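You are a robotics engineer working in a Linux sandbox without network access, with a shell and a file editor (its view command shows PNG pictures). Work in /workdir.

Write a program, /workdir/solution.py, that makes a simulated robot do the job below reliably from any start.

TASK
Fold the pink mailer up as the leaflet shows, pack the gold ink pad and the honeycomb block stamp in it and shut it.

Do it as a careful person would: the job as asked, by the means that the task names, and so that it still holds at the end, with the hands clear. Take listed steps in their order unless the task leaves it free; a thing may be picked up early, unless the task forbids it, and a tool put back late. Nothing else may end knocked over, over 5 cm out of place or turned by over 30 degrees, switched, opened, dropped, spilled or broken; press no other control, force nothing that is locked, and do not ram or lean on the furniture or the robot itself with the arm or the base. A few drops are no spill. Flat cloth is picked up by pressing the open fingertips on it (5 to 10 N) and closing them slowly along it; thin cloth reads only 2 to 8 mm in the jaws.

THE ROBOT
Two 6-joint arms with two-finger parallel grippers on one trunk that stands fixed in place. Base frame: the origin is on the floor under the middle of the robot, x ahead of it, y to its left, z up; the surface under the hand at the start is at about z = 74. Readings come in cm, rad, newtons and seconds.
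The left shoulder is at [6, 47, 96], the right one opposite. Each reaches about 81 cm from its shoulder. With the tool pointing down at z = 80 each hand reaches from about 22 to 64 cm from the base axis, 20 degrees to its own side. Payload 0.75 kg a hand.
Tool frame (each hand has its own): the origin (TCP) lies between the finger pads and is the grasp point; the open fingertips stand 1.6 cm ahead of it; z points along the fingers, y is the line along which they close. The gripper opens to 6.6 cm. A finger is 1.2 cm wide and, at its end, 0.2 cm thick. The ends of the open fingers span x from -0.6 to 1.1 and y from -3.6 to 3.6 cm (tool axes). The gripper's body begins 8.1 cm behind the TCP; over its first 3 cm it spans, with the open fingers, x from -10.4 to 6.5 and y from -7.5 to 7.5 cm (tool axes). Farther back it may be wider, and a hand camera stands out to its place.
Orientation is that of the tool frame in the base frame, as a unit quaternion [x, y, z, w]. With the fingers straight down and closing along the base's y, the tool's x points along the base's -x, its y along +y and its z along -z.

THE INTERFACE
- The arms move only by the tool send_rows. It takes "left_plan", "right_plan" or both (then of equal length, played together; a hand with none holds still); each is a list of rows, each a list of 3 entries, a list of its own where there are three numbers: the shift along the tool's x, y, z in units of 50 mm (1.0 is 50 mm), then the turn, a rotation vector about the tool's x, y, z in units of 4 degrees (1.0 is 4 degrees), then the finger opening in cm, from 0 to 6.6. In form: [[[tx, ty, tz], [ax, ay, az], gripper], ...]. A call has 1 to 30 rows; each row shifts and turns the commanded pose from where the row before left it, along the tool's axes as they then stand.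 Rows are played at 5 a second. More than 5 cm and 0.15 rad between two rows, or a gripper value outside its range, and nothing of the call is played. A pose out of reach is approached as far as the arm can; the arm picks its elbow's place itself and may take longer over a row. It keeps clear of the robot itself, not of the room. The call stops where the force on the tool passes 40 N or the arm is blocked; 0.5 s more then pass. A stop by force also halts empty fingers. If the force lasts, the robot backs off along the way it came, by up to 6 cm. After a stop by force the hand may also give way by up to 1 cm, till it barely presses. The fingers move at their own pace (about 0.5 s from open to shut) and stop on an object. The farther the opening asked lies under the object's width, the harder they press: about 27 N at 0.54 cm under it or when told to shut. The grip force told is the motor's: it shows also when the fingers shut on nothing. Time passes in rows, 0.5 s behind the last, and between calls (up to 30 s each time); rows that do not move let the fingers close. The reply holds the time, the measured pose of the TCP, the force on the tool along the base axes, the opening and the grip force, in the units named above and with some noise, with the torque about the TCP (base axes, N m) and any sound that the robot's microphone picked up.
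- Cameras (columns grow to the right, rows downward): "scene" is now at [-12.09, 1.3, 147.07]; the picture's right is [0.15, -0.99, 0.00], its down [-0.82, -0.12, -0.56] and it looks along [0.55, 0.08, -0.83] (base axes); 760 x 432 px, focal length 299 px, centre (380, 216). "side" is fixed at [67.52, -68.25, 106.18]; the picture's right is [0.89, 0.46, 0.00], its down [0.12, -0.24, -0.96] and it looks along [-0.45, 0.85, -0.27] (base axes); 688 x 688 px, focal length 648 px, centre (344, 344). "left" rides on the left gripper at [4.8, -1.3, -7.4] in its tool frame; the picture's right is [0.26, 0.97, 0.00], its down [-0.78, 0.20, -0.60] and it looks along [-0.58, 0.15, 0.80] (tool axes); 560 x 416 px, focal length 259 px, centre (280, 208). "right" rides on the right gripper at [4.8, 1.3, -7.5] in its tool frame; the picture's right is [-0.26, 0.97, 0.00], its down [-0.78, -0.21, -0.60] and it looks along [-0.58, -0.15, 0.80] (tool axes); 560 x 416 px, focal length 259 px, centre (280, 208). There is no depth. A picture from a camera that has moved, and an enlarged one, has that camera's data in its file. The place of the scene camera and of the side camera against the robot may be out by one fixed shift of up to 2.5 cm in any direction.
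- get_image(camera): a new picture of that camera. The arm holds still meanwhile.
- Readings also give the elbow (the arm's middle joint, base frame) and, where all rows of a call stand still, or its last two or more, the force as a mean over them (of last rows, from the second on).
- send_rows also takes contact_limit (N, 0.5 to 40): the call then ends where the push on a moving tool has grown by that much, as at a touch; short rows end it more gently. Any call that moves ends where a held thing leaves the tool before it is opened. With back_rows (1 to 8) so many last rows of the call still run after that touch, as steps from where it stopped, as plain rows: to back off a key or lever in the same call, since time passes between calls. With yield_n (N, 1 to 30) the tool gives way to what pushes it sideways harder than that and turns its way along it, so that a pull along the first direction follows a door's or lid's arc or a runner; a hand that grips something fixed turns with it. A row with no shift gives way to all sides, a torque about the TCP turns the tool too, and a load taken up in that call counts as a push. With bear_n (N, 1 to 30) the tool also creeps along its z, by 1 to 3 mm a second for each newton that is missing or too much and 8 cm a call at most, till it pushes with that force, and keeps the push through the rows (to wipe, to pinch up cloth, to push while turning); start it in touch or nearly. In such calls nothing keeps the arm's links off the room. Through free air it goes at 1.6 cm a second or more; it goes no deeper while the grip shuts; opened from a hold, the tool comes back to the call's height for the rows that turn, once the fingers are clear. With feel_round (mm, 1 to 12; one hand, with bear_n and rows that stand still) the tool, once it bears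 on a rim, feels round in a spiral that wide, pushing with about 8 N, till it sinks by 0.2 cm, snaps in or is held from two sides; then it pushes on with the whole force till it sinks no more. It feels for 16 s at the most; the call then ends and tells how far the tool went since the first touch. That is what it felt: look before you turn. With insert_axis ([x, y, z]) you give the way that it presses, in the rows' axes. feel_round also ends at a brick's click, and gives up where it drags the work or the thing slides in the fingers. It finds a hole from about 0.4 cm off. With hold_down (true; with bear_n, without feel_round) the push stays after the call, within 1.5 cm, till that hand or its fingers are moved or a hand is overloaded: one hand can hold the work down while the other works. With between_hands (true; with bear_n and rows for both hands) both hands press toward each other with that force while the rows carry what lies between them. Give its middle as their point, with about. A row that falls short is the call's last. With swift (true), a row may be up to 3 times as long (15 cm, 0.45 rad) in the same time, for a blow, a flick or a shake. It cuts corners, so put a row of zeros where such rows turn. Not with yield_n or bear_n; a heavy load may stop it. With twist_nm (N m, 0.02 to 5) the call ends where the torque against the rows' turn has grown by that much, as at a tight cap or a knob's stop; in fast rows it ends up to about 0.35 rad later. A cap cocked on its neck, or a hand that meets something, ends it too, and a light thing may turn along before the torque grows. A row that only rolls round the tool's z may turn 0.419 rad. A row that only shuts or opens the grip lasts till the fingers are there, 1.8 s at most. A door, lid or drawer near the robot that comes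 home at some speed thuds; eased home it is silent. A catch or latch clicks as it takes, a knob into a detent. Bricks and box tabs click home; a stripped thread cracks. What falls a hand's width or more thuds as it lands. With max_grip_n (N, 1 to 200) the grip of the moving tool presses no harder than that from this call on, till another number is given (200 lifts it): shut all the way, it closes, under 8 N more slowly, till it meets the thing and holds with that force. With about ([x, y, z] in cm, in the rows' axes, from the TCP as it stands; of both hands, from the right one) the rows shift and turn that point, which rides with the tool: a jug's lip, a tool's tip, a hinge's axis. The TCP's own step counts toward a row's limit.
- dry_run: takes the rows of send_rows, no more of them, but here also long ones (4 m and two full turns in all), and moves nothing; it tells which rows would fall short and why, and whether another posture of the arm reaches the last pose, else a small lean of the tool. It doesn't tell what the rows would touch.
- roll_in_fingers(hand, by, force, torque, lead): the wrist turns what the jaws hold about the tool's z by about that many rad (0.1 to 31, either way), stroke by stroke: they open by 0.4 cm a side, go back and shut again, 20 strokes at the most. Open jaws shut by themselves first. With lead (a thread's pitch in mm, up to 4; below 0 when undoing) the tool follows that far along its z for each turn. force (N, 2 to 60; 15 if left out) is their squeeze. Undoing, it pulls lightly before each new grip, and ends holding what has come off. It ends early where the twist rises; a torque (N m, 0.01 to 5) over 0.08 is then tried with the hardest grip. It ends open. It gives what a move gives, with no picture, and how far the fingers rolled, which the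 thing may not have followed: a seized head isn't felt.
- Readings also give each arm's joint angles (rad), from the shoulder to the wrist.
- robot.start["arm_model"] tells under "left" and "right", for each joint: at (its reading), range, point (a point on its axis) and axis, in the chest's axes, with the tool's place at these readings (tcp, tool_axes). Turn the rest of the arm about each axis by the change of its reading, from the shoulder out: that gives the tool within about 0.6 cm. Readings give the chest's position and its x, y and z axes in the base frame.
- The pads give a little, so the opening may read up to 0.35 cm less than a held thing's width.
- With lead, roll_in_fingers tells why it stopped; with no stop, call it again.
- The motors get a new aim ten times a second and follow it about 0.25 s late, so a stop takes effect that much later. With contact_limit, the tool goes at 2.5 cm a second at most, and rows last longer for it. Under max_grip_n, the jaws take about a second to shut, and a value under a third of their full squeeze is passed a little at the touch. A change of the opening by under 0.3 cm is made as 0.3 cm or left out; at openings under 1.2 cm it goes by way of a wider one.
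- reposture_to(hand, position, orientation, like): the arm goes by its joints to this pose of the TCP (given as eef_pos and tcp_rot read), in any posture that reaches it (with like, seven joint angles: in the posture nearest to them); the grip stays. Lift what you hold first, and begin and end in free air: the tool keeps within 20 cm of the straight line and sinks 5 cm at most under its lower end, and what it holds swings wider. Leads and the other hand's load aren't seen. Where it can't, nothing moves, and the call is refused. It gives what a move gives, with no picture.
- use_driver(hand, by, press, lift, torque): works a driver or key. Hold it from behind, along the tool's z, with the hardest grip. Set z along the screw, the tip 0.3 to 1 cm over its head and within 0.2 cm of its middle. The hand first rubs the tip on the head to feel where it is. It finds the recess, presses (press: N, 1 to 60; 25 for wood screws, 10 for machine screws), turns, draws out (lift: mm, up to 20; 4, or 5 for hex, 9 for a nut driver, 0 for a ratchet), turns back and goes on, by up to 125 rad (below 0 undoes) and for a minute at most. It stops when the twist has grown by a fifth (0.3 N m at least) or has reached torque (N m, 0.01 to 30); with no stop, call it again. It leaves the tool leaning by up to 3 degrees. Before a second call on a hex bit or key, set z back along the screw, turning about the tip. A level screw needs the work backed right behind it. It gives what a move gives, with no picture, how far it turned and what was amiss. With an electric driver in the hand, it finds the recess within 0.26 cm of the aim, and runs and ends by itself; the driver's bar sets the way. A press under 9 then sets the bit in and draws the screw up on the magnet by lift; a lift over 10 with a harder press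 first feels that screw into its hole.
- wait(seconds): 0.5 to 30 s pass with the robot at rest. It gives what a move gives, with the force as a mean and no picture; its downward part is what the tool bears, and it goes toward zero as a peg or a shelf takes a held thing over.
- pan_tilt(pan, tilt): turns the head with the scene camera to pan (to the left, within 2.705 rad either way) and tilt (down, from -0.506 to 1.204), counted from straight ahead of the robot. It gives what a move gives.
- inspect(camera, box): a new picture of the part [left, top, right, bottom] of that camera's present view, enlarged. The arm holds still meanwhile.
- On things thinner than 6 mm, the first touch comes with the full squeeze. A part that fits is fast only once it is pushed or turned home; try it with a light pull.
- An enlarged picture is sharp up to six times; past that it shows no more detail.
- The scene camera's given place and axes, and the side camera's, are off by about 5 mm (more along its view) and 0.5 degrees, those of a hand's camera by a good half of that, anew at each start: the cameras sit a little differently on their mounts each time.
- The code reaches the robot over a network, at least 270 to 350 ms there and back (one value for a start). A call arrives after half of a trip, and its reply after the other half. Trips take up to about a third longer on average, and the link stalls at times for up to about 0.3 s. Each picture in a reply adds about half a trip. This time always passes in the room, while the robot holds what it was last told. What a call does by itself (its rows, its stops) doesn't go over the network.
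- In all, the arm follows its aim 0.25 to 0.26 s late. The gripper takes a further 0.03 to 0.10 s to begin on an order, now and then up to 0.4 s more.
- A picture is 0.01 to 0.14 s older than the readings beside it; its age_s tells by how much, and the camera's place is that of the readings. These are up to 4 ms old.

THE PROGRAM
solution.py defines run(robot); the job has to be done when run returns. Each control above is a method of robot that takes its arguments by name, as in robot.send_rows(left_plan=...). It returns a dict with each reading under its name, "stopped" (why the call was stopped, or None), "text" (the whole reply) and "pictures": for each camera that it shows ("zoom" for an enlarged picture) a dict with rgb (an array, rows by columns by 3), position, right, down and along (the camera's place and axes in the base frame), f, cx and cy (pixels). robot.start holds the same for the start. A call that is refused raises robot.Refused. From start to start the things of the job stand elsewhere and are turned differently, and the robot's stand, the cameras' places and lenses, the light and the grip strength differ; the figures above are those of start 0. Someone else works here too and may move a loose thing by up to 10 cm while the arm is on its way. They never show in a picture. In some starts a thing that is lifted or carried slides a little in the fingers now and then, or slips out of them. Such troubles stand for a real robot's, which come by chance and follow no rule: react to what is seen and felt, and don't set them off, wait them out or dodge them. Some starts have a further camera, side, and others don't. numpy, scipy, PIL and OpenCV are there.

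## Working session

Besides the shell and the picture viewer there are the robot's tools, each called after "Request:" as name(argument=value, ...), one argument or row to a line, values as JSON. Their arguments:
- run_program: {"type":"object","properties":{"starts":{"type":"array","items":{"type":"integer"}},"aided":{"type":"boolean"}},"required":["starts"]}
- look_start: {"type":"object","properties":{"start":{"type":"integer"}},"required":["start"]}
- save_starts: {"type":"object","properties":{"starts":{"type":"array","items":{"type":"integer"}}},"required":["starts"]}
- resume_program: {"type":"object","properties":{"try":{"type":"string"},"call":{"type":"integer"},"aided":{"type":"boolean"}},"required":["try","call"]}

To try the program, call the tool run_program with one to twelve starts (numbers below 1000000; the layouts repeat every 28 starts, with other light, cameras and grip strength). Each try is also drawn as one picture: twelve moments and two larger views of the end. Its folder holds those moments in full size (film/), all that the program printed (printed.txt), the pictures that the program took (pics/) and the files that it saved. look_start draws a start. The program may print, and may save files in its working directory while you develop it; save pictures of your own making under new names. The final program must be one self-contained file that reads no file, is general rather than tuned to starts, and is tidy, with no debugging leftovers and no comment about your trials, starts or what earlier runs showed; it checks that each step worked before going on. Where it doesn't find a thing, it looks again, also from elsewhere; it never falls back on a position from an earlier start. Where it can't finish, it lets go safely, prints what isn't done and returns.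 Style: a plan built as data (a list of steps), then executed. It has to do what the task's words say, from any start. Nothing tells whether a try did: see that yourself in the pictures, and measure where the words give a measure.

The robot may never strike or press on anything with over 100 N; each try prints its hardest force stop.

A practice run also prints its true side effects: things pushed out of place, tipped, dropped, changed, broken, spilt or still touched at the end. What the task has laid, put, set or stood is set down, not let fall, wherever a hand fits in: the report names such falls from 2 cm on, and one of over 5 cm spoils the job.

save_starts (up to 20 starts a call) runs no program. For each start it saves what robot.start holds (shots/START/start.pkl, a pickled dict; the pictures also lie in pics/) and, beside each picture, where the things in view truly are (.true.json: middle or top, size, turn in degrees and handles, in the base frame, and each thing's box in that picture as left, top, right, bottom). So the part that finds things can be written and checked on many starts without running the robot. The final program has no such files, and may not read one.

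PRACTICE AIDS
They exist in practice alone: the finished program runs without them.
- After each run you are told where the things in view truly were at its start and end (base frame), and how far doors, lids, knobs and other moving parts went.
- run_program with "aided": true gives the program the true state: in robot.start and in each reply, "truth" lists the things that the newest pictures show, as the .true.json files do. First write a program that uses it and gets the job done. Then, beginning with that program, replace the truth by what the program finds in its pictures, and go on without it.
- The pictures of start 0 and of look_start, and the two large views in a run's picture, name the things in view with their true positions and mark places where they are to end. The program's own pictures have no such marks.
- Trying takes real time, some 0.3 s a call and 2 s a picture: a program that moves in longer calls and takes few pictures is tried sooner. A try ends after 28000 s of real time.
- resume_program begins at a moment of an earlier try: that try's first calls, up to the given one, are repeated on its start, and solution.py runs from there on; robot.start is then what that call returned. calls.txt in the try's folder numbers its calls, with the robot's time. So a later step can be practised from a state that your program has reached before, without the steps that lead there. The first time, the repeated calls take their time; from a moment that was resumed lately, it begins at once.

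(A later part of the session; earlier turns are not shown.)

```bash
cd /workdir; ls; ls dev
```

```text
__pycache__
dev
pics
runs
shots
solution.py
start0
a1.png
a2.png
build.sh
c1.py
c2.py
c3.py
clear.py
e1.py
e2.py
e3.py
e4.py
e5.py
fits.pkl
geom.py
hooks.py
hooks2.py
kin.py
lib0.py
m1.png
m2.png
mock.py
mont.py
p1_motion.py
p2_vision.py
p2b_shape.py
p2c_items.py
p3_job.bak1
p3_job.py
p3_job_054.py
p4_plan.py
s.sh
summ.py
t1.py
t2.py
t3.py
t4.py
t5.py
t6.py
t7.py
t8.py
t9.py
v1.py
v2.py
v3.py
v4.py
vis0.py
x1.py
x10.py
x11.py
x12.py
x13.py
x2.py
x3.py
x4.py
x5.py
x6.py
x7.py
x8.py
x9.py
```

```bash
cd /workdir; cat dev/s.sh; ls -d tries/* 2>/dev/null | tail -5; dev/s.sh 059_start3 463
```

```text
#!/bin/bash
# s.sh RUNDIR [from-call [to-call]] : summary (steps+looks) or detail
python3 - "$@" <<'P'
import sys,re
L=open('/workdir/runs/%s/dev.txt'%sys.argv[1]).read().split('\n')
def mis(l):
    a,_,b=l.partition('MISFIT'); m=[x for x in re.findall(r'(\w+) (-?\d+)/(-?\d+)',b) if abs(int(x[1])-int(x[2]))>11]
    return a.strip()+(' MIS '+' '.join('%s %s/%s'%x for x in m) if m else '')
def sq(l): return re.sub(r' +',' ',l).replace('[ ','[').replace(' ]',']').replace('. ',' ').replace('.]',']').replace('-0 ','0 ').strip()
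if len(sys.argv)==2:
    out=[]
    for l in L:
        if l.startswith('STEP'): out.append([re.sub(r' the| over and lock it| out of the way| mailer to x =| gold ink| honeycomb block','',l[5:]),'',''])
        elif l.startswith(' LOOK '):
            m=re.match(r' LOOK \d+ (q\S+) (\[.*?\]) err (\[.*?\])(.*)',mis(l).join([' ',''])); e=[float(x) for x in m[3][1:-1].split()]
            out[-1][1]=(m[2] if 'slide' in out[-1][0] or 'shut' in out[-1][0] else '')+(' ERR'+m[3] if max(abs(e[0]),abs(e[1]),abs(e[2])/3)>.35 else '')+re.sub(r' [LR](top|in)=[0-3]\b','',m[4])+(' '+m[1] if float(m[1][1:])<.15 else '')
        elif l.startswith(('Could','Cannot','Trace')): out[-1][2]+=' !'+l.split(': ',1)[-1][:90]
        elif l.startswith('NOT'): out[-1][2]+=' NOT'
        elif l.startswith('  !'): out[-1][2]+=' '+l[3:80]
    print(' | '.join(sq(' '.join(o)) for o in out))
else:
    a=int(sys.argv[2]); b=int(sys.argv[3]) if len(sys.argv)>3 else 1e9; c=0
    for l in L:
        m=re.search(r'\d+',l)
        if m and not l.startswith(('NOT','Could','Cannot')): c=int(m[0])
        if a<=c<=b: print(sq(mis(l))[:230])
P
STEP 463 crease the right side
LOOK 466 q0.35 [39.3 1.6 -92.7] err [0 -0.1 0.4]
468 hold | Rbe=72 Lfe=77 B=63 F=75 Lbe=74 Rfe=74 | 39.3 1.5 74.1 -93 t0 l[-3.4 -2.7 0.4] e[-0.4 -0.6 -0.1] F[-9 -7 26] w1.99
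LOOK 469 q0.28 [39.3 1.6 -92.7] err [0 -0.1 0.3]
473 pry | | 39.4 1.4 74.1 -93 t0 r[20.1 0.2 0.5] e[-0.3 0.2 0.4] F[4 -4 3] w5.02
475 pry | | 39.4 1.4 74.1 -93 t0 r[19.3 0.2 0.4] e[0.8 0.3 0.3] F[10 -8 6] w5.09
477 pry | Rout=2 | 39.4 1.4 74.1 -93 t0 r[19.3 0.3 0.9] e[0.8 0.3 -0.3] F[1 4 -5] w5.11
479 pry | Rwing=-4 Rout=0 Rtop=8 Rin=-2 | 39.4 1.4 74.1 -93 t0 r[14.2 0 9.6] e[0.2 0 -0] F[0 1 -4] w5.02
481 pry | | 39.4 1.4 74.1 -93 t0 r[21.9 -0.1 9.3] e[0.2 -0.1 -0.1] F[-4 5 -3] w5.02
LOOK 482 q0.27 [39.4 1.6 -92.7] err [0 -0.1 0.1] Rout=0 Rtop=6 Rin=6
486 crease_side | Rtop=5 Rin=-3 | 39.6 1.6 74.1 -91 t0 r[19.7 1.3 2] e[2.4 1.3 -0.4] F[19 -7 6] w5.18
![488] stopped in row 2 (left hand): the force on the tool passed its limit at 40 N (the readings are from after the stop); the commanded pose is now the measured one
490 crease_side | Rtop=11 Rin=1 | 40.2 2.3 74.1 -91 t0 r[16.9 -1 2.9] e[-0.8 -1 -0.1] F[1 0 -5] w0.00
492 crease_side | | 40.2 2.2 74.1 -91 t0 r[14.1 -0.5 3.2] e[-0.4 -0.5 -0.1] F[10 -5 2] w0.00
494 crease_side | | 40.3 2.2 74.1 -91 t0 r[20.1 -0.7 9.6] e[-0.1 -0.7 -0.5] F[-4 4 -4] w3.00
LOOK 499 q0.37 [40.1 2.3 -90.6] err [0 -0.1 0] Rout=0 Rtop=6 Rin=6
NOT DONE crease the right side
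STEP 499 crease the right side
LOOK 502 q0.33 [40.1 2.3 -90.6] err [0 -0.1 0.2]
504 hold | | 40.2 2.2 74.1 -90 t0 l[-3.1 -3 0.4] e[0 -1 -0.1] F[-7 -4 28] w1.97
LOOK 505 q0.27 [40.1 2.3 -90.6] err [0 -0.1 0.1]
509 crease_side | Rout=4 Rtop=16 Rin=4 | 40.2 2.2 74.1 -91 t0 r[16.9 -0.3 2.5] e[-0.4 -0.3 0.1] F[5 -4 3] w5.02
511 crease_side | Rout=10 Rtop=25 Rin=11 | 40.2 2.0 74.1 -91 t0 r[17.2 -0.4 3] e[-0.5 -0.4 -0.1] F[0 1 -6] w0.19
513 crease_side | Rout=8 Rtop=97 Rin=15 | 40.2 2.0 74.1 -91 t0 r[14.3 -0.3 3.2] e[-0.1 -0.3 -0.1] F[9 -6 3] w0.19
515 crease_side | Rout=0 Rtop=49 Rin=5 Rfe=72 | 40.2 2.0 74.1 -91 t0 r[20 -0.8 9.6] e[-0.2 -0.8 -0.5] F[-3 4 -4] w3.00
LOOK 520 q0.34 [39.9 2.5 -91.1] err [0 -0.1 0.5] Rout=1 Rtop=27 Rin=27 MIS Rtop 27/49 Rin 27/4
STEP 520 roll the right side over and lock it
LOOK 523 q0.32 [39.9 2.5 -91.1] err [0 -0.1 0.3]
525 hold | B=61 | 39.9 2.4 74.1 -91 t0 l[-3.3 -3 0.4] e[-0.2 -1 -0.1] F[-7 -5 26] w1.99
LOOK 526 q0.26 [39.9 2.5 -91.1] err [0 -0.1 0.4]
530 roll_side | Rtop=58 | 39.9 2.3 74.1 -91 t0 r[21.9 -0.5 5.3] e[0 -0.4 0.5] F[9 -8 10] w6.53
532 roll_side | Rtop=49 | 40.0 2.3 74.1 -91 t0 r[7.4 -0.7 6.5] e[-0.2 -0.7 -0.1] F[7 -4 2] w5.88
LOOK 535 q0.22 [39.8 2.7 -91] err [0.1 0 0.7] MIS Rout 88/0 Rin 42/4
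541 draw_walls_upright | | 39.8 2.6 74.1 -91 t0 l[-7.5 0.8 8] e[0.5 -0.2 0.2] F[-2 -4 5] w6.53
543 draw_walls_upright | F=85 Lbe=71 | 39.9 2.5 74.2 -91 t1 l[-7.7 0.4 5.8] e[0.3 0.4 0.8] F[-4 -2 24] w1.34
544 snap | | 39.9 2.5 74.2 -91 t1
545 snap | | 39.9 2.5 74.2 -91 t1
546 snap | Lfe=76 | 39.9 2.5 74.2 -91 t1
548 roll_side | B=88 Rfe=54 | 39.9 2.5 74.1 -91 t0 r[8.2 -0.8 1.8] e[0 -0.8 -0.7] F[-9 5 -3] w1.90
550 roll_side | | 39.9 2.5 74.2 -91 t0 r[8.6 -0.8 1.6] e[0 -0.7 -0.7] F[-8 5 -4] w0.00
552 roll_side | Rfe=58 | 39.9 2.5 74.2 -91 t0 r[8.4 -0.7 2.3] e[-0.2 -0.7 -0] F[10 -6 2] w0.00
554 roll_side | Lbe=70 Rfe=54 | 39.9 2.5 74.2 -91 t0 r[8.6 -0.9 1.6] e[0 -0.8 -0.7] F[-8 5 -4] w0.00
556 roll_side | Rfe=58 | 39.9 2.4 74.2 -91 t0 r[8.4 -0.7 2.2] e[-0.2 -0.7 -0.1] F[8 -5 2] w0.00
558 roll_side | Rfe=56 | 39.9 2.4 74.2 -91 t0 r[8.5 -0.8 1.8] e[-0.1 -0.8 -0.6] F[-9 7 -4] w0.00
560 roll_side | Lfe=74 Rfe=58 | 39.9 2.4 74.2 -91 t0 r[8.3 -0.8 2.4] e[-0.3 -0.8 0] F[9 -5 1] w0.00
562 roll_side | | 39.9 2.4 74.2 -91 t0 r[8.5 -0.8 1.6] e[-0.1 -0.8 -0.8] F[-8 6 -4] w0.00
564 roll_side | Lfe=70 B=67 F=75 Lbe=65 | 39.4 2.3 74.2 -90 t0 l[-7.7 -0.7 7.9] e[0.4 -0.7 -0.6] F[2 5 -6] w2.47
568 leave_side_wall | | 39.4 2.3 74.1 -90 t0 r[8.8 -0.8 12.2] e[-0.1 -0.8 -0.8] F[-1 0 -4] w3.00
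LOOK 573 q0.27 [39.4 2.4 -89.8] err [0.1 0 0.2] Rout=0 Rtop=27 Rin=27 B=66 F=76 MIS Rtop 27/48 Rin 27/4 Rfe 75/57
NOT DONE roll the right side over and lock it
```

```bash
cd /workdir/dev; cat p3_job.py
```

```text
# ---------------------------------------------------------------- the job

HEAD_TILT = 0.95
FLAT_PLACE = Frame(27.0, 0.0, -90.0)      # the flat blank lies clear of the leaflet here
HALF_WAY = Frame(39.0, 0.0, -90.0)
WORK_PLACE = Frame(41.0, 0.0, -90.0)      # with its lid up it stands clear of the robot's deck here
ROOM = Frame(0.0, 0.0, 0.0)
CLOSING_PLACE = Frame(35.5, -1.0, -90.0)  # the right hand reaches over the open lid here
SIDES = {-1: "left", 1: "right"}
WALLS = {-1: "front", 1: "back"}
EARS = {-1: "front ear", 1: "back ear"}
GRASP = 0.7                               # height of the fingertips over the foot of a thing that they hold
LIKENESS = 0.5                            # a thing's print has to match this well

# Places for the left hand to press the bottom down, out of the right hand's way:
# x and y, azimuth, tilt and roll of the tool, opening and force.
HOLD_AT_FRONT = (0, -3.8, 270, 5, 0, OPEN, 18)
HOLD_ASLANT = (1, -2.2, 125, 45, 180, OPEN, 13)
HOLD_AT_BACK = (1, 2.3, 90, 14, 180, OPEN, 18)
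HOLD_BETWEEN_WALLS = (1.5, 0, 180, 12, 180, 4, 18)
HOLD_FOR_NUDGING = (-0.5, 0, 180, 18, 180, 3, 18)
HOLD_FOR_ROLLING = (3, -2, 180, 18, 180, 2, 18)

# Looks at the blank for the calibration, as the right hand takes them:
# azimuth, tilt and roll of the tool, the point looked at (mailer's frame) and the TCP's height over it.
CALIBRATION_LOOKS = [(60, 10, 0, (3, 5), 22), (90, 35, 0, (2, 4), 11), (90, 30, -90, (6, 10), 13),
                     (30, 20, 0, (4, 10), 13), (90, 30, 90, (6, 2), 14), (125, 25, 0, (4, 6), 14),
                     (90, 10, 150, (12, 5), 15), (80, 10, -130, (12, 5), 15)]


def square(centre, half):
    return ROOM.world([(centre[0] + x, centre[1] + y, 0) for x in (-half, half) for y in (-half, half)])


def clearance(blank, place):
    """How far a place lies outside the flat blank (cm)."""
    return -cv2.pointPolygonTest(np.float32(OUTLINE), tuple(blank.local((*place[:2], TABLE))[:2]), True)


class Job:
    def __init__(self, robot):
        self.robot = robot
        self.rig = Rig(robot)
        self.overview = None              # the scene camera, not enlarged
        self.scene_error = np.zeros(6)
        self.frame = None                 # where the mailer is
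        self.folds = dict.fromkeys(FLAPS, 0.0)
        self.calibrated = False
        self.lying = {}                   # where each thing was last seen
        self.packed = set()

    # ------------------------------------------------ moving

    def at(self, side, x, y, z, azimuth, tilt, roll=0.0, opening=0.0, finger=0, push=(0, 0, 0), nod=0.0):
        """A goal in the mailer's frame, given for its right side and mirrored for the left."""
        axes = pointing(azimuth if side > 0 else 180 - azimuth, tilt, side * roll) @ about("y", nod)
        return goal(self.frame, (side * x, y, z), axes, opening, side * finger, np.multiply(push, (side, 1, 1)))

    def rise(self, arms, height):
        paths = {}
        for arm in arms:
            aim = arm.aim()
            paths[arm] = [aim._replace(position=aim.position + UP * max(0, TABLE + height - aim.position[2]),
                                       push=np.zeros(3))]
        self.rig.move(paths, 12, slack=np.inf)

    def park(self, arms=None, height=14):
        arms = arms or self.rig.arms
        self.rise(arms, height)
        self.rig.swing({arm: goal(ROOM, (30, -arm.side * 38, 22), pointing(arm.side * 60, 10), arm.opening)
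                        for arm in arms})

    def go(self, side, goals, speed=5):
        self.rig.move({self.rig.arm(side): goals}, speed)

    def shifted(self, aim, shift):
        return aim._replace(position=aim.position + self.frame.axes @ np.asarray(shift, float))

    def let_go(self, side, opening):
        aim = self.rig.arm(side).aim()._replace(push=np.zeros(3))
        self.go(side, [aim, aim._replace(opening=opening), aim._replace(opening=opening)])

    def back_off(self):
        """Draw the hands out backward from wherever they are, the one that presses down last."""
        for arm in sorted(self.rig.arms, key=lambda arm: -arm.push[2]):
            if arm.fingertip()[2] < TABLE + 20:
                aim = Goal(*arm.pose(), min(arm.width + 1, OPEN), np.zeros(3))
                self.rig.move({arm: [aim, aim, aim._replace(position=aim.position - 9 * aim.axes[:, 2])]}, 5, slack=np.inf)

    # ------------------------------------------------ looking

    def scene(self, corners):
        """An enlarged scene picture that holds these points: its colours and the camera as told."""
        pixels = self.corrected(self.overview).project(corners)
        size = 2 * self.overview.centre
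        middle = (pixels.min(0) + pixels.max(0)) / 2
        half = min((np.ptp(pixels, axis=0) / size).max(), 1) * size / 2
        middle = np.clip(middle, half, size - half)
        box = [int(v) for v in np.r_[middle - half, middle + half]]
        picture = self.robot.inspect(camera="scene", box=box)["pictures"]["zoom"]
        return Colours(picture["rgb"]), Camera.of(picture)

    def corrected(self, told):
        return told.moved(self.scene_error, told.position)

    def hand_picture(self, arm):
        """A picture of a hand's camera once the arm is at rest: its colours, the camera as told and as it is."""
        self.rig.pause()
        picture = self.robot.get_image(camera=arm.name)["pictures"][arm.name]
        told = Camera.of(picture)
        return Colours(picture["rgb"]), told, hand_camera(arm, arm.angles, told, arm.offset, arm.mount)

    def look(self, expected=None, settled=False):
        """Find the mailer's place and folds anew. `expected` gives the flaps that were worked on."""
        expected = expected or {}
        folds = {**self.folds, **expected}
        loose = [] if settled else springy_flaps(folds)
        for _ in range(3):
            corners = self.frame.world(np.vstack([*panels(self.folds).values(), *panels(folds).values()]))
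            colours, told = self.scene(np.vstack([corners + shift for shift in square((0, 0), 3) - TABLE * UP]))
            frame, found, quality = Shape(colours, self.corrected(told)).fit(self.frame, folds, list(expected), loose)
            shift, self.frame = apart(frame, self.frame), frame
            if shift < 3:
                break
        if quality < 0.1:
            raise Failed("the mailer is not clearly seen")
        self.folds = found
        return shift

    def find_blank(self):
        """Find the flat blank with the scene camera: its rough place and the view of it."""
        colours, told = self.scene(ROOM.world([(15, -45, 0), (15, 45, 0), (70, 0, 0)]))
        frame = search_blank(colours, told)
        if frame is None:
            raise Failed("the flat mailer is not to be seen")
        colours, told = self.scene(frame.world(lifted(OUTLINE * 1.15, 0)))
        sighting = match_blank(colours, told, frame, frame.world((0, 0, 0)), np.array([1, 1, 1.5, 0.01, 0.01, 0.04]))
        if sighting is None:
            raise Failed("the mailer's outline is not clear")
        return frame, View(None, None, told, sighting)

    def view_blank_by_hand(self, arm):
        views = []
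        for azimuth, tilt, roll, point, height in CALIBRATION_LOOKS:
            axes = pointing(arm.side * azimuth, tilt, arm.side * roll)
            sight = axes @ [-0.35, 0, 0.93]
            position = self.frame.world((arm.side * point[0], point[1], 0)) + sight * height / sight[2]
            position[0] = np.clip(position[0], 27, 46)
            while arm.posture(Goal(position, axes, OPEN, np.zeros(3))) is None and arm.side * position[1] > -30:
                position[1] -= 2 * arm.side
            self.rig.swing({arm: Goal(position, axes, OPEN, np.zeros(3))})
            colours, told, camera = self.hand_picture(arm)
            sighting = match_blank(colours, camera, self.frame, arm.pose()[0], np.array([1.5, 1.5, 0.7, 0.05, 0.05, 0.05]))
            if sighting is not None:
                views.append(View(arm, arm.angles, told, sighting))
        self.park([arm])
        if len(views) < 5:
            raise Failed(f"the {arm.name} hand's camera does not show the mailer")
        return views

    def spot_item(self, item, centre, reach, floor=0.0):
        """Where the camera of a thing's hand shows it near a point, or None."""
        colours, _, camera = self.hand_picture(self.rig.arm(item.side))
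        place, likeness = match_item(item, colours.rgb, camera, centre, reach, floor)
        return place if likeness > LIKENESS else None

    def find_item(self, item):
        """Find a thing on the table: with the scene camera, else with its hand's camera from above."""
        for centre in ((42, -item.side * 34), (40, 0)):
            colours, told = self.scene(square(centre, 24))
            place, likeness = match_item(item, colours.rgb, self.corrected(told), centre, 22)
            if likeness > LIKENESS:
                self.lying[item] = place
                return place
        for x, y in ((32, 32), (44, 32), (40, 48), (28, 48)):
            self.rig.swing({self.rig.arm(item.side): self.item_hand(Frame(x, -item.side * y, -90 + 60 * item.side), 0, 20, OPEN)})
            place = self.spot_item(item, (x, -item.side * y), 16)
            if place is not None:
                self.lying[item] = place
                return place
        raise Failed(f"the {item.name} is not to be seen")

    # ------------------------------------------------ getting ready

    def calibrate_hands(self):
        """Look at the flat blank with all cameras, to learn how the arms' readings and the cameras are off."""
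        self.park()
        self.robot.pan_tilt(pan=0.0, tilt=HEAD_TILT)
        self.overview = Camera.of(self.robot.get_image(camera="scene")["pictures"]["scene"])
        rough, view = self.find_blank()
        views = [view]
        self.scene_error, self.frame, _ = calibrate(self.rig.arms, views, rough)
        for arm in self.rig.arms:
            views += self.view_blank_by_hand(arm)
            self.scene_error, self.frame, rest = calibrate(self.rig.arms, views, rough)
        self.calibrated = self.look() < 0.7 and rest < 0.6

    def in_the_way(self, item):
        if item not in self.lying:
            return True
        place = self.lying[item]
        return abs(place.y) < 34 or min(clearance(blank, place) for blank in between(self.frame, FLAT_PLACE)) < 5

    def set_aside(self, item):
        self.find_item(item)
        if self.in_the_way(item):
            places = [Frame(x, -item.side * y, -90 - 15 * item.side) for y in (37, 40, 43, 46) for x in (36, 40)]
            target = max(places, key=lambda place: min(6.5, *(clearance(blank, place)
                                                              for blank in between(self.frame, FLAT_PLACE))))
            self.move_item(item, target, self.put_on_table)

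    def square_blank(self):
        """Press both hands on the flat blank and slide it square in front of the robot."""
        def hands(z, push=0):
            return {arm: goal(self.frame, (arm.side * 12, 9, z), self.frame.axes.T @ pointing(arm.side * 70, 30),
                              push=(0, 0, -push)) for arm in self.rig.arms}

        self.approach(lambda: hands(10))
        self.rig.move({arm: [hands(2)[arm], hands(0.6)[arm], hands(0.6, 7)[arm]] for arm in self.rig.arms})
        self.drag(self.rig.arms, [self.frame._replace(x=min(self.frame.x, FLAT_PLACE.x + 2)), FLAT_PLACE], False)

    # ------------------------------------------------ holding and sliding

    def approach(self, aims):
        """Bring hands over the mailer, and follow it if it has been moved meanwhile."""
        for _ in range(3):
            self.rig.swing(aims())
            if self.look(settled=True) < 1:
                return
        raise Failed("the mailer does not stay in its place")

    def hold(self, side, x, y, azimuth, tilt, roll, opening, force):
        """Press the mailer's bottom onto the table with both fingertips."""
        def spot(z, push=0):
            return self.at(side, x, y, z, azimuth, tilt, roll, opening, push=(0, 0, -push))

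        self.approach(lambda: {self.rig.arm(side): spot(12)})
        self.go(side, [spot(2), spot(CARD + 0.6 * np.sin(np.radians(tilt)), force)], 8)
        self.look(settled=True)

    def hold_side_wall(self, side):
        """Pinch a locked side wall and press it down."""
        def hand(z, opening, push=0):
            return self.at(side, 8.9, 0, z, 180, 0, -90, opening, push=(0, 0, -push), nod=8)

        self.approach(lambda: {self.rig.arm(side): hand(12, 3.5)})
        self.go(side, [hand(2.3, 3.5)] + [hand(2.3, 0)] * 3 + [hand(2.3, 0, 10)], 6)
        self.look(settled=True)

    def hold_front_wall(self, side):
        def hand(z, opening, push=0):
            return self.at(side, 0.6, -HALF_WIDTH + 0.1, z, 180, 15, 180, opening, push=(0, 0, -push))

        self.approach(lambda: {self.rig.arm(side): hand(12, 3)})
        self.go(side, [hand(2.9, 3)] + [hand(2.9, 0)] * 3 + [hand(2.9, 0, 12)], 6)
        self.look(settled=True)

    def drag(self, arms, places, turning=True):
        """Take the mailer through places with the hands that press on it."""
        start, steps = self.frame, [self.frame]
        for place in places:
            steps += between(steps[-1], place)[1:]
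        paths = {}
        for arm in arms:
            aim = arm.aim()
            tip = start.local(np.r_[arm.fingertip()[:2], (aim.position + TIP * aim.axes[:, 2])[2]])
            path = [goal(step, tip, (start if turning else step).axes.T @ aim.axes, aim.opening) for step in steps]
            ways = [b.position - a.position for a, b in zip(path, path[1:])]
            paths[arm] = [step._replace(push=3 * way / max(np.linalg.norm(way), 1) - 6 * UP)
                          for step, way in zip(path + path[-1:], [0 * UP] + ways + ways[-1:])]
        self.rig.follow(paths, 5)
        self.rig.move({arm: [arm.aim()._replace(position=np.r_[arm.pose()[0][:2], arm.aim().position[2]], push=-6 * UP)]
                       for arm in arms})
        self.frame = places[-1]

    def slide(self, place, hold):
        self.hold(-1, *hold)
        self.drag([self.rig.left], [place])

    def slide_box(self, place):
        self.hold_front_wall(-1)
        self.drag([self.rig.left], [place])
        self.let_go(-1, 2)

    # ------------------------------------------------ front and back wall

    def pry(self, side, y, edge, crease):
        """Catch a flat flap's edge with one fingertip and carry it up, so that it stays a little raised."""
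        def tip(x, z, tilt=8):
            return self.at(side, x, y, z, 180, tilt, 90, 5, -1)

        self.rig.swing({self.rig.arm(side): tip(edge + 2, 8)})
        self.go(side, [tip(edge + 1.4, 2), tip(edge + 0.9, -0.25)], 6)
        self.go(side, [tip(edge - 1, -0.25)], 2)
        self.go(side, [tip(edge - 1, 0.9)], 1)
        arc = [np.add(polar((edge - crease - 1) * (1 - 0.08 * part), 50 * part), (crease, 0.4))
< truncated lines 299-362 >
...       self.hold(-side, *HOLD_BETWEEN_WALLS)
        wall = self.folds[WALLS[end]]
        start = self.ear_finger(side, end, wall, -50)
        self.rig.swing({self.rig.arm(side): self.shifted(start, (4 * side, 0, 5))})
        self.go(side, [self.shifted(start, (4 * side, 0, 1)), start], 7)
        self.go(side, [self.ear_finger(side, end, np.interp(angle, (0, 40), (wall, wall + 8)), angle, 1 + angle / 70)
                       for angle in np.linspace(-25, 150, 12)], 5)
        self.go(side, [self.ear_finger(side, end, wall, angle) for angle in (120, 90, 60, 40)], 7)

    def spread_ears(self):
        """Push the open left hand through between the left ears, so that they stay out of their side wall's way."""
        def hand(x, z, force=0):
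            return self.at(-1, x, 0, z, 180, 62, 0, OPEN, push=(-force, 0, 0))

        self.hold_side_wall(1)
        self.rig.swing({self.rig.left: hand(17, 13)})
        self.go(-1, [hand(15, 9), hand(14, 3)], 7)
        self.go(-1, [hand(11, 3, 2), hand(7, 3, 6), hand(3.8, 3, 6)], 4)
        self.go(-1, [hand(8, 3), hand(14, 4), hand(16, 12)], 7)
        self.leave_side_wall(1)

    # ------------------------------------------------ side walls

    def hold_for_side(self, side):
        if side > 0:
            self.hold(-1, *HOLD_FOR_ROLLING)
        else:
            self.hold_side_wall(1)

    def leave_side_wall(self, side):
        self.go(side, [self.at(side, 8.9, 0, z, 180, 0, -90, 3, nod=8) for z in (2.5, 13)], 6)

    def inner_wall_point(self, outer, bend, along, lift=0.0):
        """X and z of a point of the inner wall, with the outer wall and the two creases above it folded so far."""
        axes, shift = hinged(bent_side(1, outer, bend))["inner", 1]
        return (axes @ [INNER_X + along, 0, CARD / 2 + lift] + shift)[::2]

    def side_edge_height(self, side):
        return panels(self.folds)["inner", side][1, 2]

    def crease_side(self, side):
        """Pry a side flap up, pinch its inner wall and bend that far over."""
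        def under(x, z, tilt):
            return self.at(side, x, 0, z, 180, tilt, 90, 5, -1)

        def pinch(outer, bend, opening=0, along=2.6):
            x, z = self.inner_wall_point(outer, bend, along)
            return self.at(side, x, 0, z, 180, 90 - outer - bend, 90, opening)

        self.hold_for_side(side)
        for _ in range(3):
            if self.side_edge_height(side) < 1.4:
                self.pry(side, 0, SIDE_END, HALF_LENGTH)
                self.look(bent_side(side, 8, 12), settled=True)
        if self.side_edge_height(side) < 1:
            raise Failed("the side flap stays flat")
        self.rig.swing({self.rig.arm(side): under(26, 8, 40)})
        self.go(side, [under(23.5, 1.2, 40), under(22.3, 0.55, 42), under(19.2, 0.75, 42)], 5)
        self.go(side, [pinch(10, 35, 1.5), pinch(6, 42), pinch(6, 42), pinch(6, 42)], 4)
        self.go(side, [pinch(3, bend) for bend in (57, 72, 87, 102, 117)], 5)
        self.go(side, [pinch(5, bend) for bend in (100, 80, 60)] + [pinch(5, 60, 3)] * 2 + [pinch(5, 60, 3, 10)], 6)
        if side < 0:
            self.leave_side_wall(1)

    def roll_fingers(self, side, outer, bend, tilt, lift=0.0, squeeze=0.0):
        """A hand with one fingertip on the inner wall and one outside the outer wall."""
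        x, z = self.inner_wall_point(outer, bend, 4.9, -0.25)
        span = HALF_LENGTH + 0.3 + z / np.tan(np.radians(outer)) - x
        return self.at(side, x, 0, z + lift, 180, tilt, -90,
                       np.clip(span / np.cos(np.radians(tilt)) - squeeze, 0, OPEN), -1, nod=8)

    def ear_fingers(self, back, front, lift=0.0, force=0.0):
        """The left hand with the flanks of its fingers on the top edges of the left ears."""
        places = hinged({"back": back, "front": front, ("back ear", 1): 75, ("front ear", 1): 75})
        tips = [places[name, 1][0] @ [EAR_X + 4.9, end * (HALF_WIDTH + 4.6), CARD / 2] + places[name, 1][1]
                for name, end in (("back ear", 1), ("front ear", -1))]
        x, y, z = np.mean(tips, 0)
        return self.at(-1, x - 2.2, y, z + 0.58 + lift, 180, 74, 0, min(OPEN, tips[0][1] - tips[1][1] - 0.3),
                       push=(0, 0, -force))

    def draw_walls_upright(self):
        back, front = self.folds["back"], self.folds["front"]
        above = self.ear_fingers(back, front, 6)
        self.rig.swing({self.rig.left: self.shifted(above, (-3, 0, 2))})
        self.go(-1, [above, self.ear_fingers(back, front, 1)], 6)
        self.go(-1, [self.ear_fingers(back + part * (93 - back), front + part * (93 - front), 0, 4 + 8 * part)
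                     for part in (0, 0.33, 0.66, 1)], 2)

    def roll_side(self, side):
        """Roll a creased side over its ears until the tabs click into the bottom."""
        self.hold_for_side(side)
        outer, bend = max(self.folds["outer", side], 5), self.folds["top", side] + self.folds["inner", side]
        first = self.roll_fingers(side, outer, bend, 6)
        self.rig.swing({self.rig.arm(side): self.shifted(first, (4.5 * side, 0, 5))})
        self.go(side, [self.shifted(first, (3 * side, 0, 0)), first], 6)
        self.go(side, [self.roll_fingers(side, stage, max(bend, least), tilt) for stage, least, tilt in (
            (20, 50, 6), (35, 52, 8), (50, 56, 12), (62, 62, 15), (72, 70, 18), (80, 80, 18), (84, 92, 15))
            if stage > outer or stage > 80], 4)
        if side > 0:
            self.rise([self.rig.left], 14)
            self.folds.update(bent_side(1, 87, 85))
            self.look()
            self.draw_walls_upright()
        self.go(side, [self.roll_fingers(side, *stage) for stage in (
            (86, 110, 10), (86, 130, 2), (87, 145, -3, 0.3), (88, 157, -4, 0.5, 0.2), (90, 166, 2, 0.9, 0.5))], 3)
        self.rig.heard = ""
        for _ in range(3):
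            for tilt in (6, -11):
                self.go(side, [self.roll_fingers(side, 90, 182, tilt, 1, 1)] * 4, 2)
            if "click" in self.rig.heard:
                break
        self.go(side, [self.roll_fingers(side, 90, 182, 0, 1, 1)], 2)
        if side > 0:
            self.go(-1, [self.ear_fingers(88, 88, 3)])
            self.rise([self.rig.left], 14)
        else:
            self.leave_side_wall(-1)
        self.leave_side_wall(1)

    # ------------------------------------------------ packing

    def item_hand(self, place, y, z, opening):
        """A hand astride a thing that lies at a place."""
        return goal(place, (0, y, z), pointing(90, 17, 180), opening)

    def grasp_way(self, item, place, target):
        """The place, turned by half turns so that the hand can carry the thing from there to the target."""
        ways = sorted((place._replace(yaw=place.yaw + turn) for turn in (-360, -180, 0, 180, 360)),
                      key=lambda way: abs(way.yaw - target.yaw))
        for way in ways:
            if self.rig.arm(item.side).reaches([self.item_hand(way, 0, z, 0) for z in (10, GRASP)]
                                               + [self.item_hand(step, 0, 4, 0) for step in between(way, target)]):
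                return way
        raise Failed(f"the {item.name} is out of reach")

    def holds(self, item):
        arm = self.rig.arm(item.side)
        return arm.opening < 1 and abs(arm.width - item.width) < 0.6

    def pick(self, item, target):
        """Grasp a thing, looking at it again on the way down. Gives the place where it lay."""
        arm, place = self.rig.arm(item.side), self.grasp_way(item, self.lying[item], target)
        self.rig.swing({arm: self.item_hand(place, 0, 10, OPEN)})
        for height in (10, 4):
            self.rig.follow({arm: [self.item_hand(place, 0.2, height, OPEN)] * 2}, 6)
            seen = self.spot_item(item, place, 6)
            if seen is None or apart(self.grasp_way(item, seen, target), place) > 4:
                raise Failed(f"the {item.name} is not where it was")
            place = self.grasp_way(item, seen, target)
        self.rig.follow({arm: [self.item_hand(place, 0.2, z, OPEN) for z in (3, 2.4, GRASP)]}, 4)
        self.rig.move({arm: [arm.aim()._replace(opening=0)]}, 8, max_grip_n=25)
        self.rig.pause()
        if not self.holds(item):
            raise Failed(f"the {item.name} is not in the hand")
        return place

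    def carry(self, item, goals, speed):
        self.rig.move({self.rig.arm(item.side): goals}, speed, carrying=True)
        if not self.holds(item):
            raise Failed(f"the {item.name} has slipped out of the hand")

    def release(self, item, place, y, floor):
        """Set a thing down, which is held `y` from its middle."""
        arm, gap = self.rig.arm(item.side), item.width + 0.6
        self.carry(item, [self.item_hand(place, y, floor + GRASP - 0.1, 0)], 4)
        self.rig.move({arm: [self.item_hand(place, y, floor + GRASP - 0.1, gap)] * 3}, 20, max_grip_n=200)
        self.go(item.side, [self.item_hand(place, y - 0.3, 3, gap), self.item_hand(place, y - 1.3, 9, gap)], 5)

    def move_item(self, item, target, put):
        """Carry a thing low over the table to a target and put it away from there."""
        place = self.pick(item, target)
        try:
            self.carry(item, [self.item_hand(step, 0.2, 4, 0) for step in between(place, target)], 10)
            put(item, target)
        except Failed:
            if self.holds(item):
                self.rise([self.rig.arm(item.side)], 11)
                self.carry(item, [self.item_hand(target, 0.2, 9.5, 0)], 8)
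                self.release(item, target, 0.2, 0)
            raise

    def put_on_table(self, item, place):
        self.release(item, place, 0.2, 0)
        self.lying[item] = self.spot_item(item, place, 4) or self.lying[item]

    def beside_box(self, item, x, y):
        return Frame(*self.frame.world((item.side * x, y, 0))[:2], self.frame.yaw)

    def put_in_box(self, item, _):
        arm = self.rig.arm(item.side)
        self.carry(item, [self.item_hand(self.beside_box(item, 19, -3), 0.2, 10, 0)], 8)
        self.rig.pause()
        tip = arm.fingertip()
        held = self.spot_item(item, tip, 3, tip[2] - TABLE - GRASP)
        if held is None:
            raise Failed(f"the {item.name} has turned in the hand")
        y = (tip[:2] - held[:2]) @ self.frame.axes[:2, 1]
        self.look(settled=True)
        slot = self.beside_box(item, item.slot, 0.3)
        self.carry(item, [self.item_hand(slot, y - 1.8, 10, 0)], 8)
        self.carry(item, [self.item_hand(slot, y - 0.5, 8, 0)], 4)
        self.release(item, slot, y, CARD)
        seen = self.spot_item(item, slot, 3, CARD)
        self.go(item.side, [self.item_hand(self.beside_box(item, 26, -3), 0, 13, item.width + 0.6)], 12)
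        if seen is not None:
            self.packed.add(item)

    def pack(self, item):
        self.find_item(item)
        self.move_item(item, self.beside_box(item, 26, -3), self.put_in_box)

    # ------------------------------------------------ lid

    def tuck_fingers(self, angle, opening, x=5.2, force=0.0):
        """The right hand with the tuck flap between its fingers, from the side."""
        axes, shift = hinged({"back": 89, "tuck": angle})["tuck"]
        return goal(self.frame, axes @ [x, TUCK_Y + 3, CARD / 2] + shift, about("x", angle) @ pointing(180, 84, 180),
                    opening, push=(0, force, 0))

    def fold_tuck(self):
        self.hold_front_wall(-1)
        self.rig.swing({self.rig.right: self.tuck_fingers(0, 4, 14)})
        self.go(1, [self.tuck_fingers(0, 4)] + [self.tuck_fingers(0, 0)] * 3, 6)
        for angles in ((15, 30, 45), (60, 75), (90, 100), (112,)):
            self.go(1, [self.tuck_fingers(angle, 0, force=1 + angle / 50) for angle in angles], 4)
        self.go(1, [self.tuck_fingers(angle, 0) for angle in (95, 80, 62)] + [self.tuck_fingers(62, 2.5)] * 2
                + [self.tuck_fingers(62, 2.5, 15)], 6)
        self.let_go(-1, 2)

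    def lid_fingers(self, lid, tuck, spare=0.0, w=3.2, tilt=17):
        """The right hand astride the lid's front crease: one fingertip on the tuck flap and one on the lid."""
        places = hinged({"back": 90, "lid": lid, "tuck": tuck})
        tip = places["tuck"][0] @ [0, TUCK_Y + w, 0] + places["tuck"][1]
        axes, shift = places["lid"]
        span = (shift - tip) @ axes[:, 2] / (np.r_[0, polar(1, tilt)] @ axes[:, 2])
        return self.at(1, *tip, 90, tilt, -90, min(span + spare, OPEN), 1)

    def backstop(self, y, z, force=0.0, x=2):
        """The left hand with the flank of its shut fingers behind the back wall."""
        return goal(self.frame, (-x, HALF_WIDTH + 0.45 + y, z), pointing(0, 65, 0) @ about("x", 19), push=(0, -force, 0))

    def wing_finger(self, side, angle, force=0.0, give=0.0):
        """A hand with its nearer fingertip on the outside of a wing and the other behind the lid."""
        x, y = polar(3.7, angle)
        y += give * np.interp(angle, (0, 20, 60, 90, 125), (0, 1.3, 1.2, 0.5, 0))
        opening = np.interp(angle, (90, 110, 135, 150, 180), (OPEN, 5.2, 3.6, 2.5, 0))
        push = polar(force, -90 - angle)
        return self.at(side, WING_X + x, HALF_WIDTH - 0.2 - y, 12, np.interp(angle, (20, 90), (192, 180)), 72, 0,
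                       opening, 1, (*push, 0))

    def fold_wing(self, side):
        self.hold_front_wall(-side)
        start = self.wing_finger(side, -25)
        self.rig.swing({self.rig.arm(side): self.shifted(start, (5 * side, -1, 0))})
        self.go(side, [start], 6)
        for angles in ((0, 10, 20), (32, 45), (58, 70), (80, 90), (100, 110), (122, 135), (150, 165)):
            self.go(side, [self.wing_finger(side, angle, min(1 + angle / 30, 5) * (angle < 130), 1) for angle in angles], 4)
        self.go(side, [self.wing_finger(side, 180)] * 4, 4)
        self.go(side, [self.wing_finger(side, angle) for angle in (160, 140, 120, 100, 80)], 5)
        self.go(side, [self.at(side, 18, 2.5, 14, 180, 72, 0, OPEN, 1)], 8)
        self.let_go(-side, 2)

    def shut_lid(self):
        self.approach(lambda: {self.rig.left: self.backstop(2, 9, x=16)})
        self.rig.follow({self.rig.left: [self.backstop(1.5, 4), self.backstop(0.6, 3.5), self.backstop(0.2, 3.5)]}, 7)
        start = self.lid_fingers(0, 55, 4, tilt=20)
        self.rig.swing({self.rig.right: self.shifted(start, (16, 0, 3))})
        self.go(1, [self.shifted(start, (0, 0, 2.5))], 10)
        self.rig.follow({self.rig.right: [self.shifted(start, (0, 0, 1)), start] + [self.lid_fingers(*stage) for stage in (
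            (5, 70, 3), (15, 86, 2), (26, 96, 1), (36, 102, 0.3), (45, 106), (53, 109), (59, 111), (65, 111), (71, 109))]}, 3)
        self.press_lid()

    def press_lid(self):
        def hand(y, z, force=0):
            return self.at(1, 0, y, z, 90, 17, -90, OPEN, -1, (0, 0, -force))

        y, z = self.frame.local(self.rig.right.fingertip(-1))[1:]
        self.go(1, [hand(y, z - 0.3, 2), hand(y - 0.4, 6.4, 10), hand(y - 0.4, 6.4, 12)], 3)
        self.go(1, [hand(y - 0.4, 9), hand(y - 0.4, 14)], 4)
```

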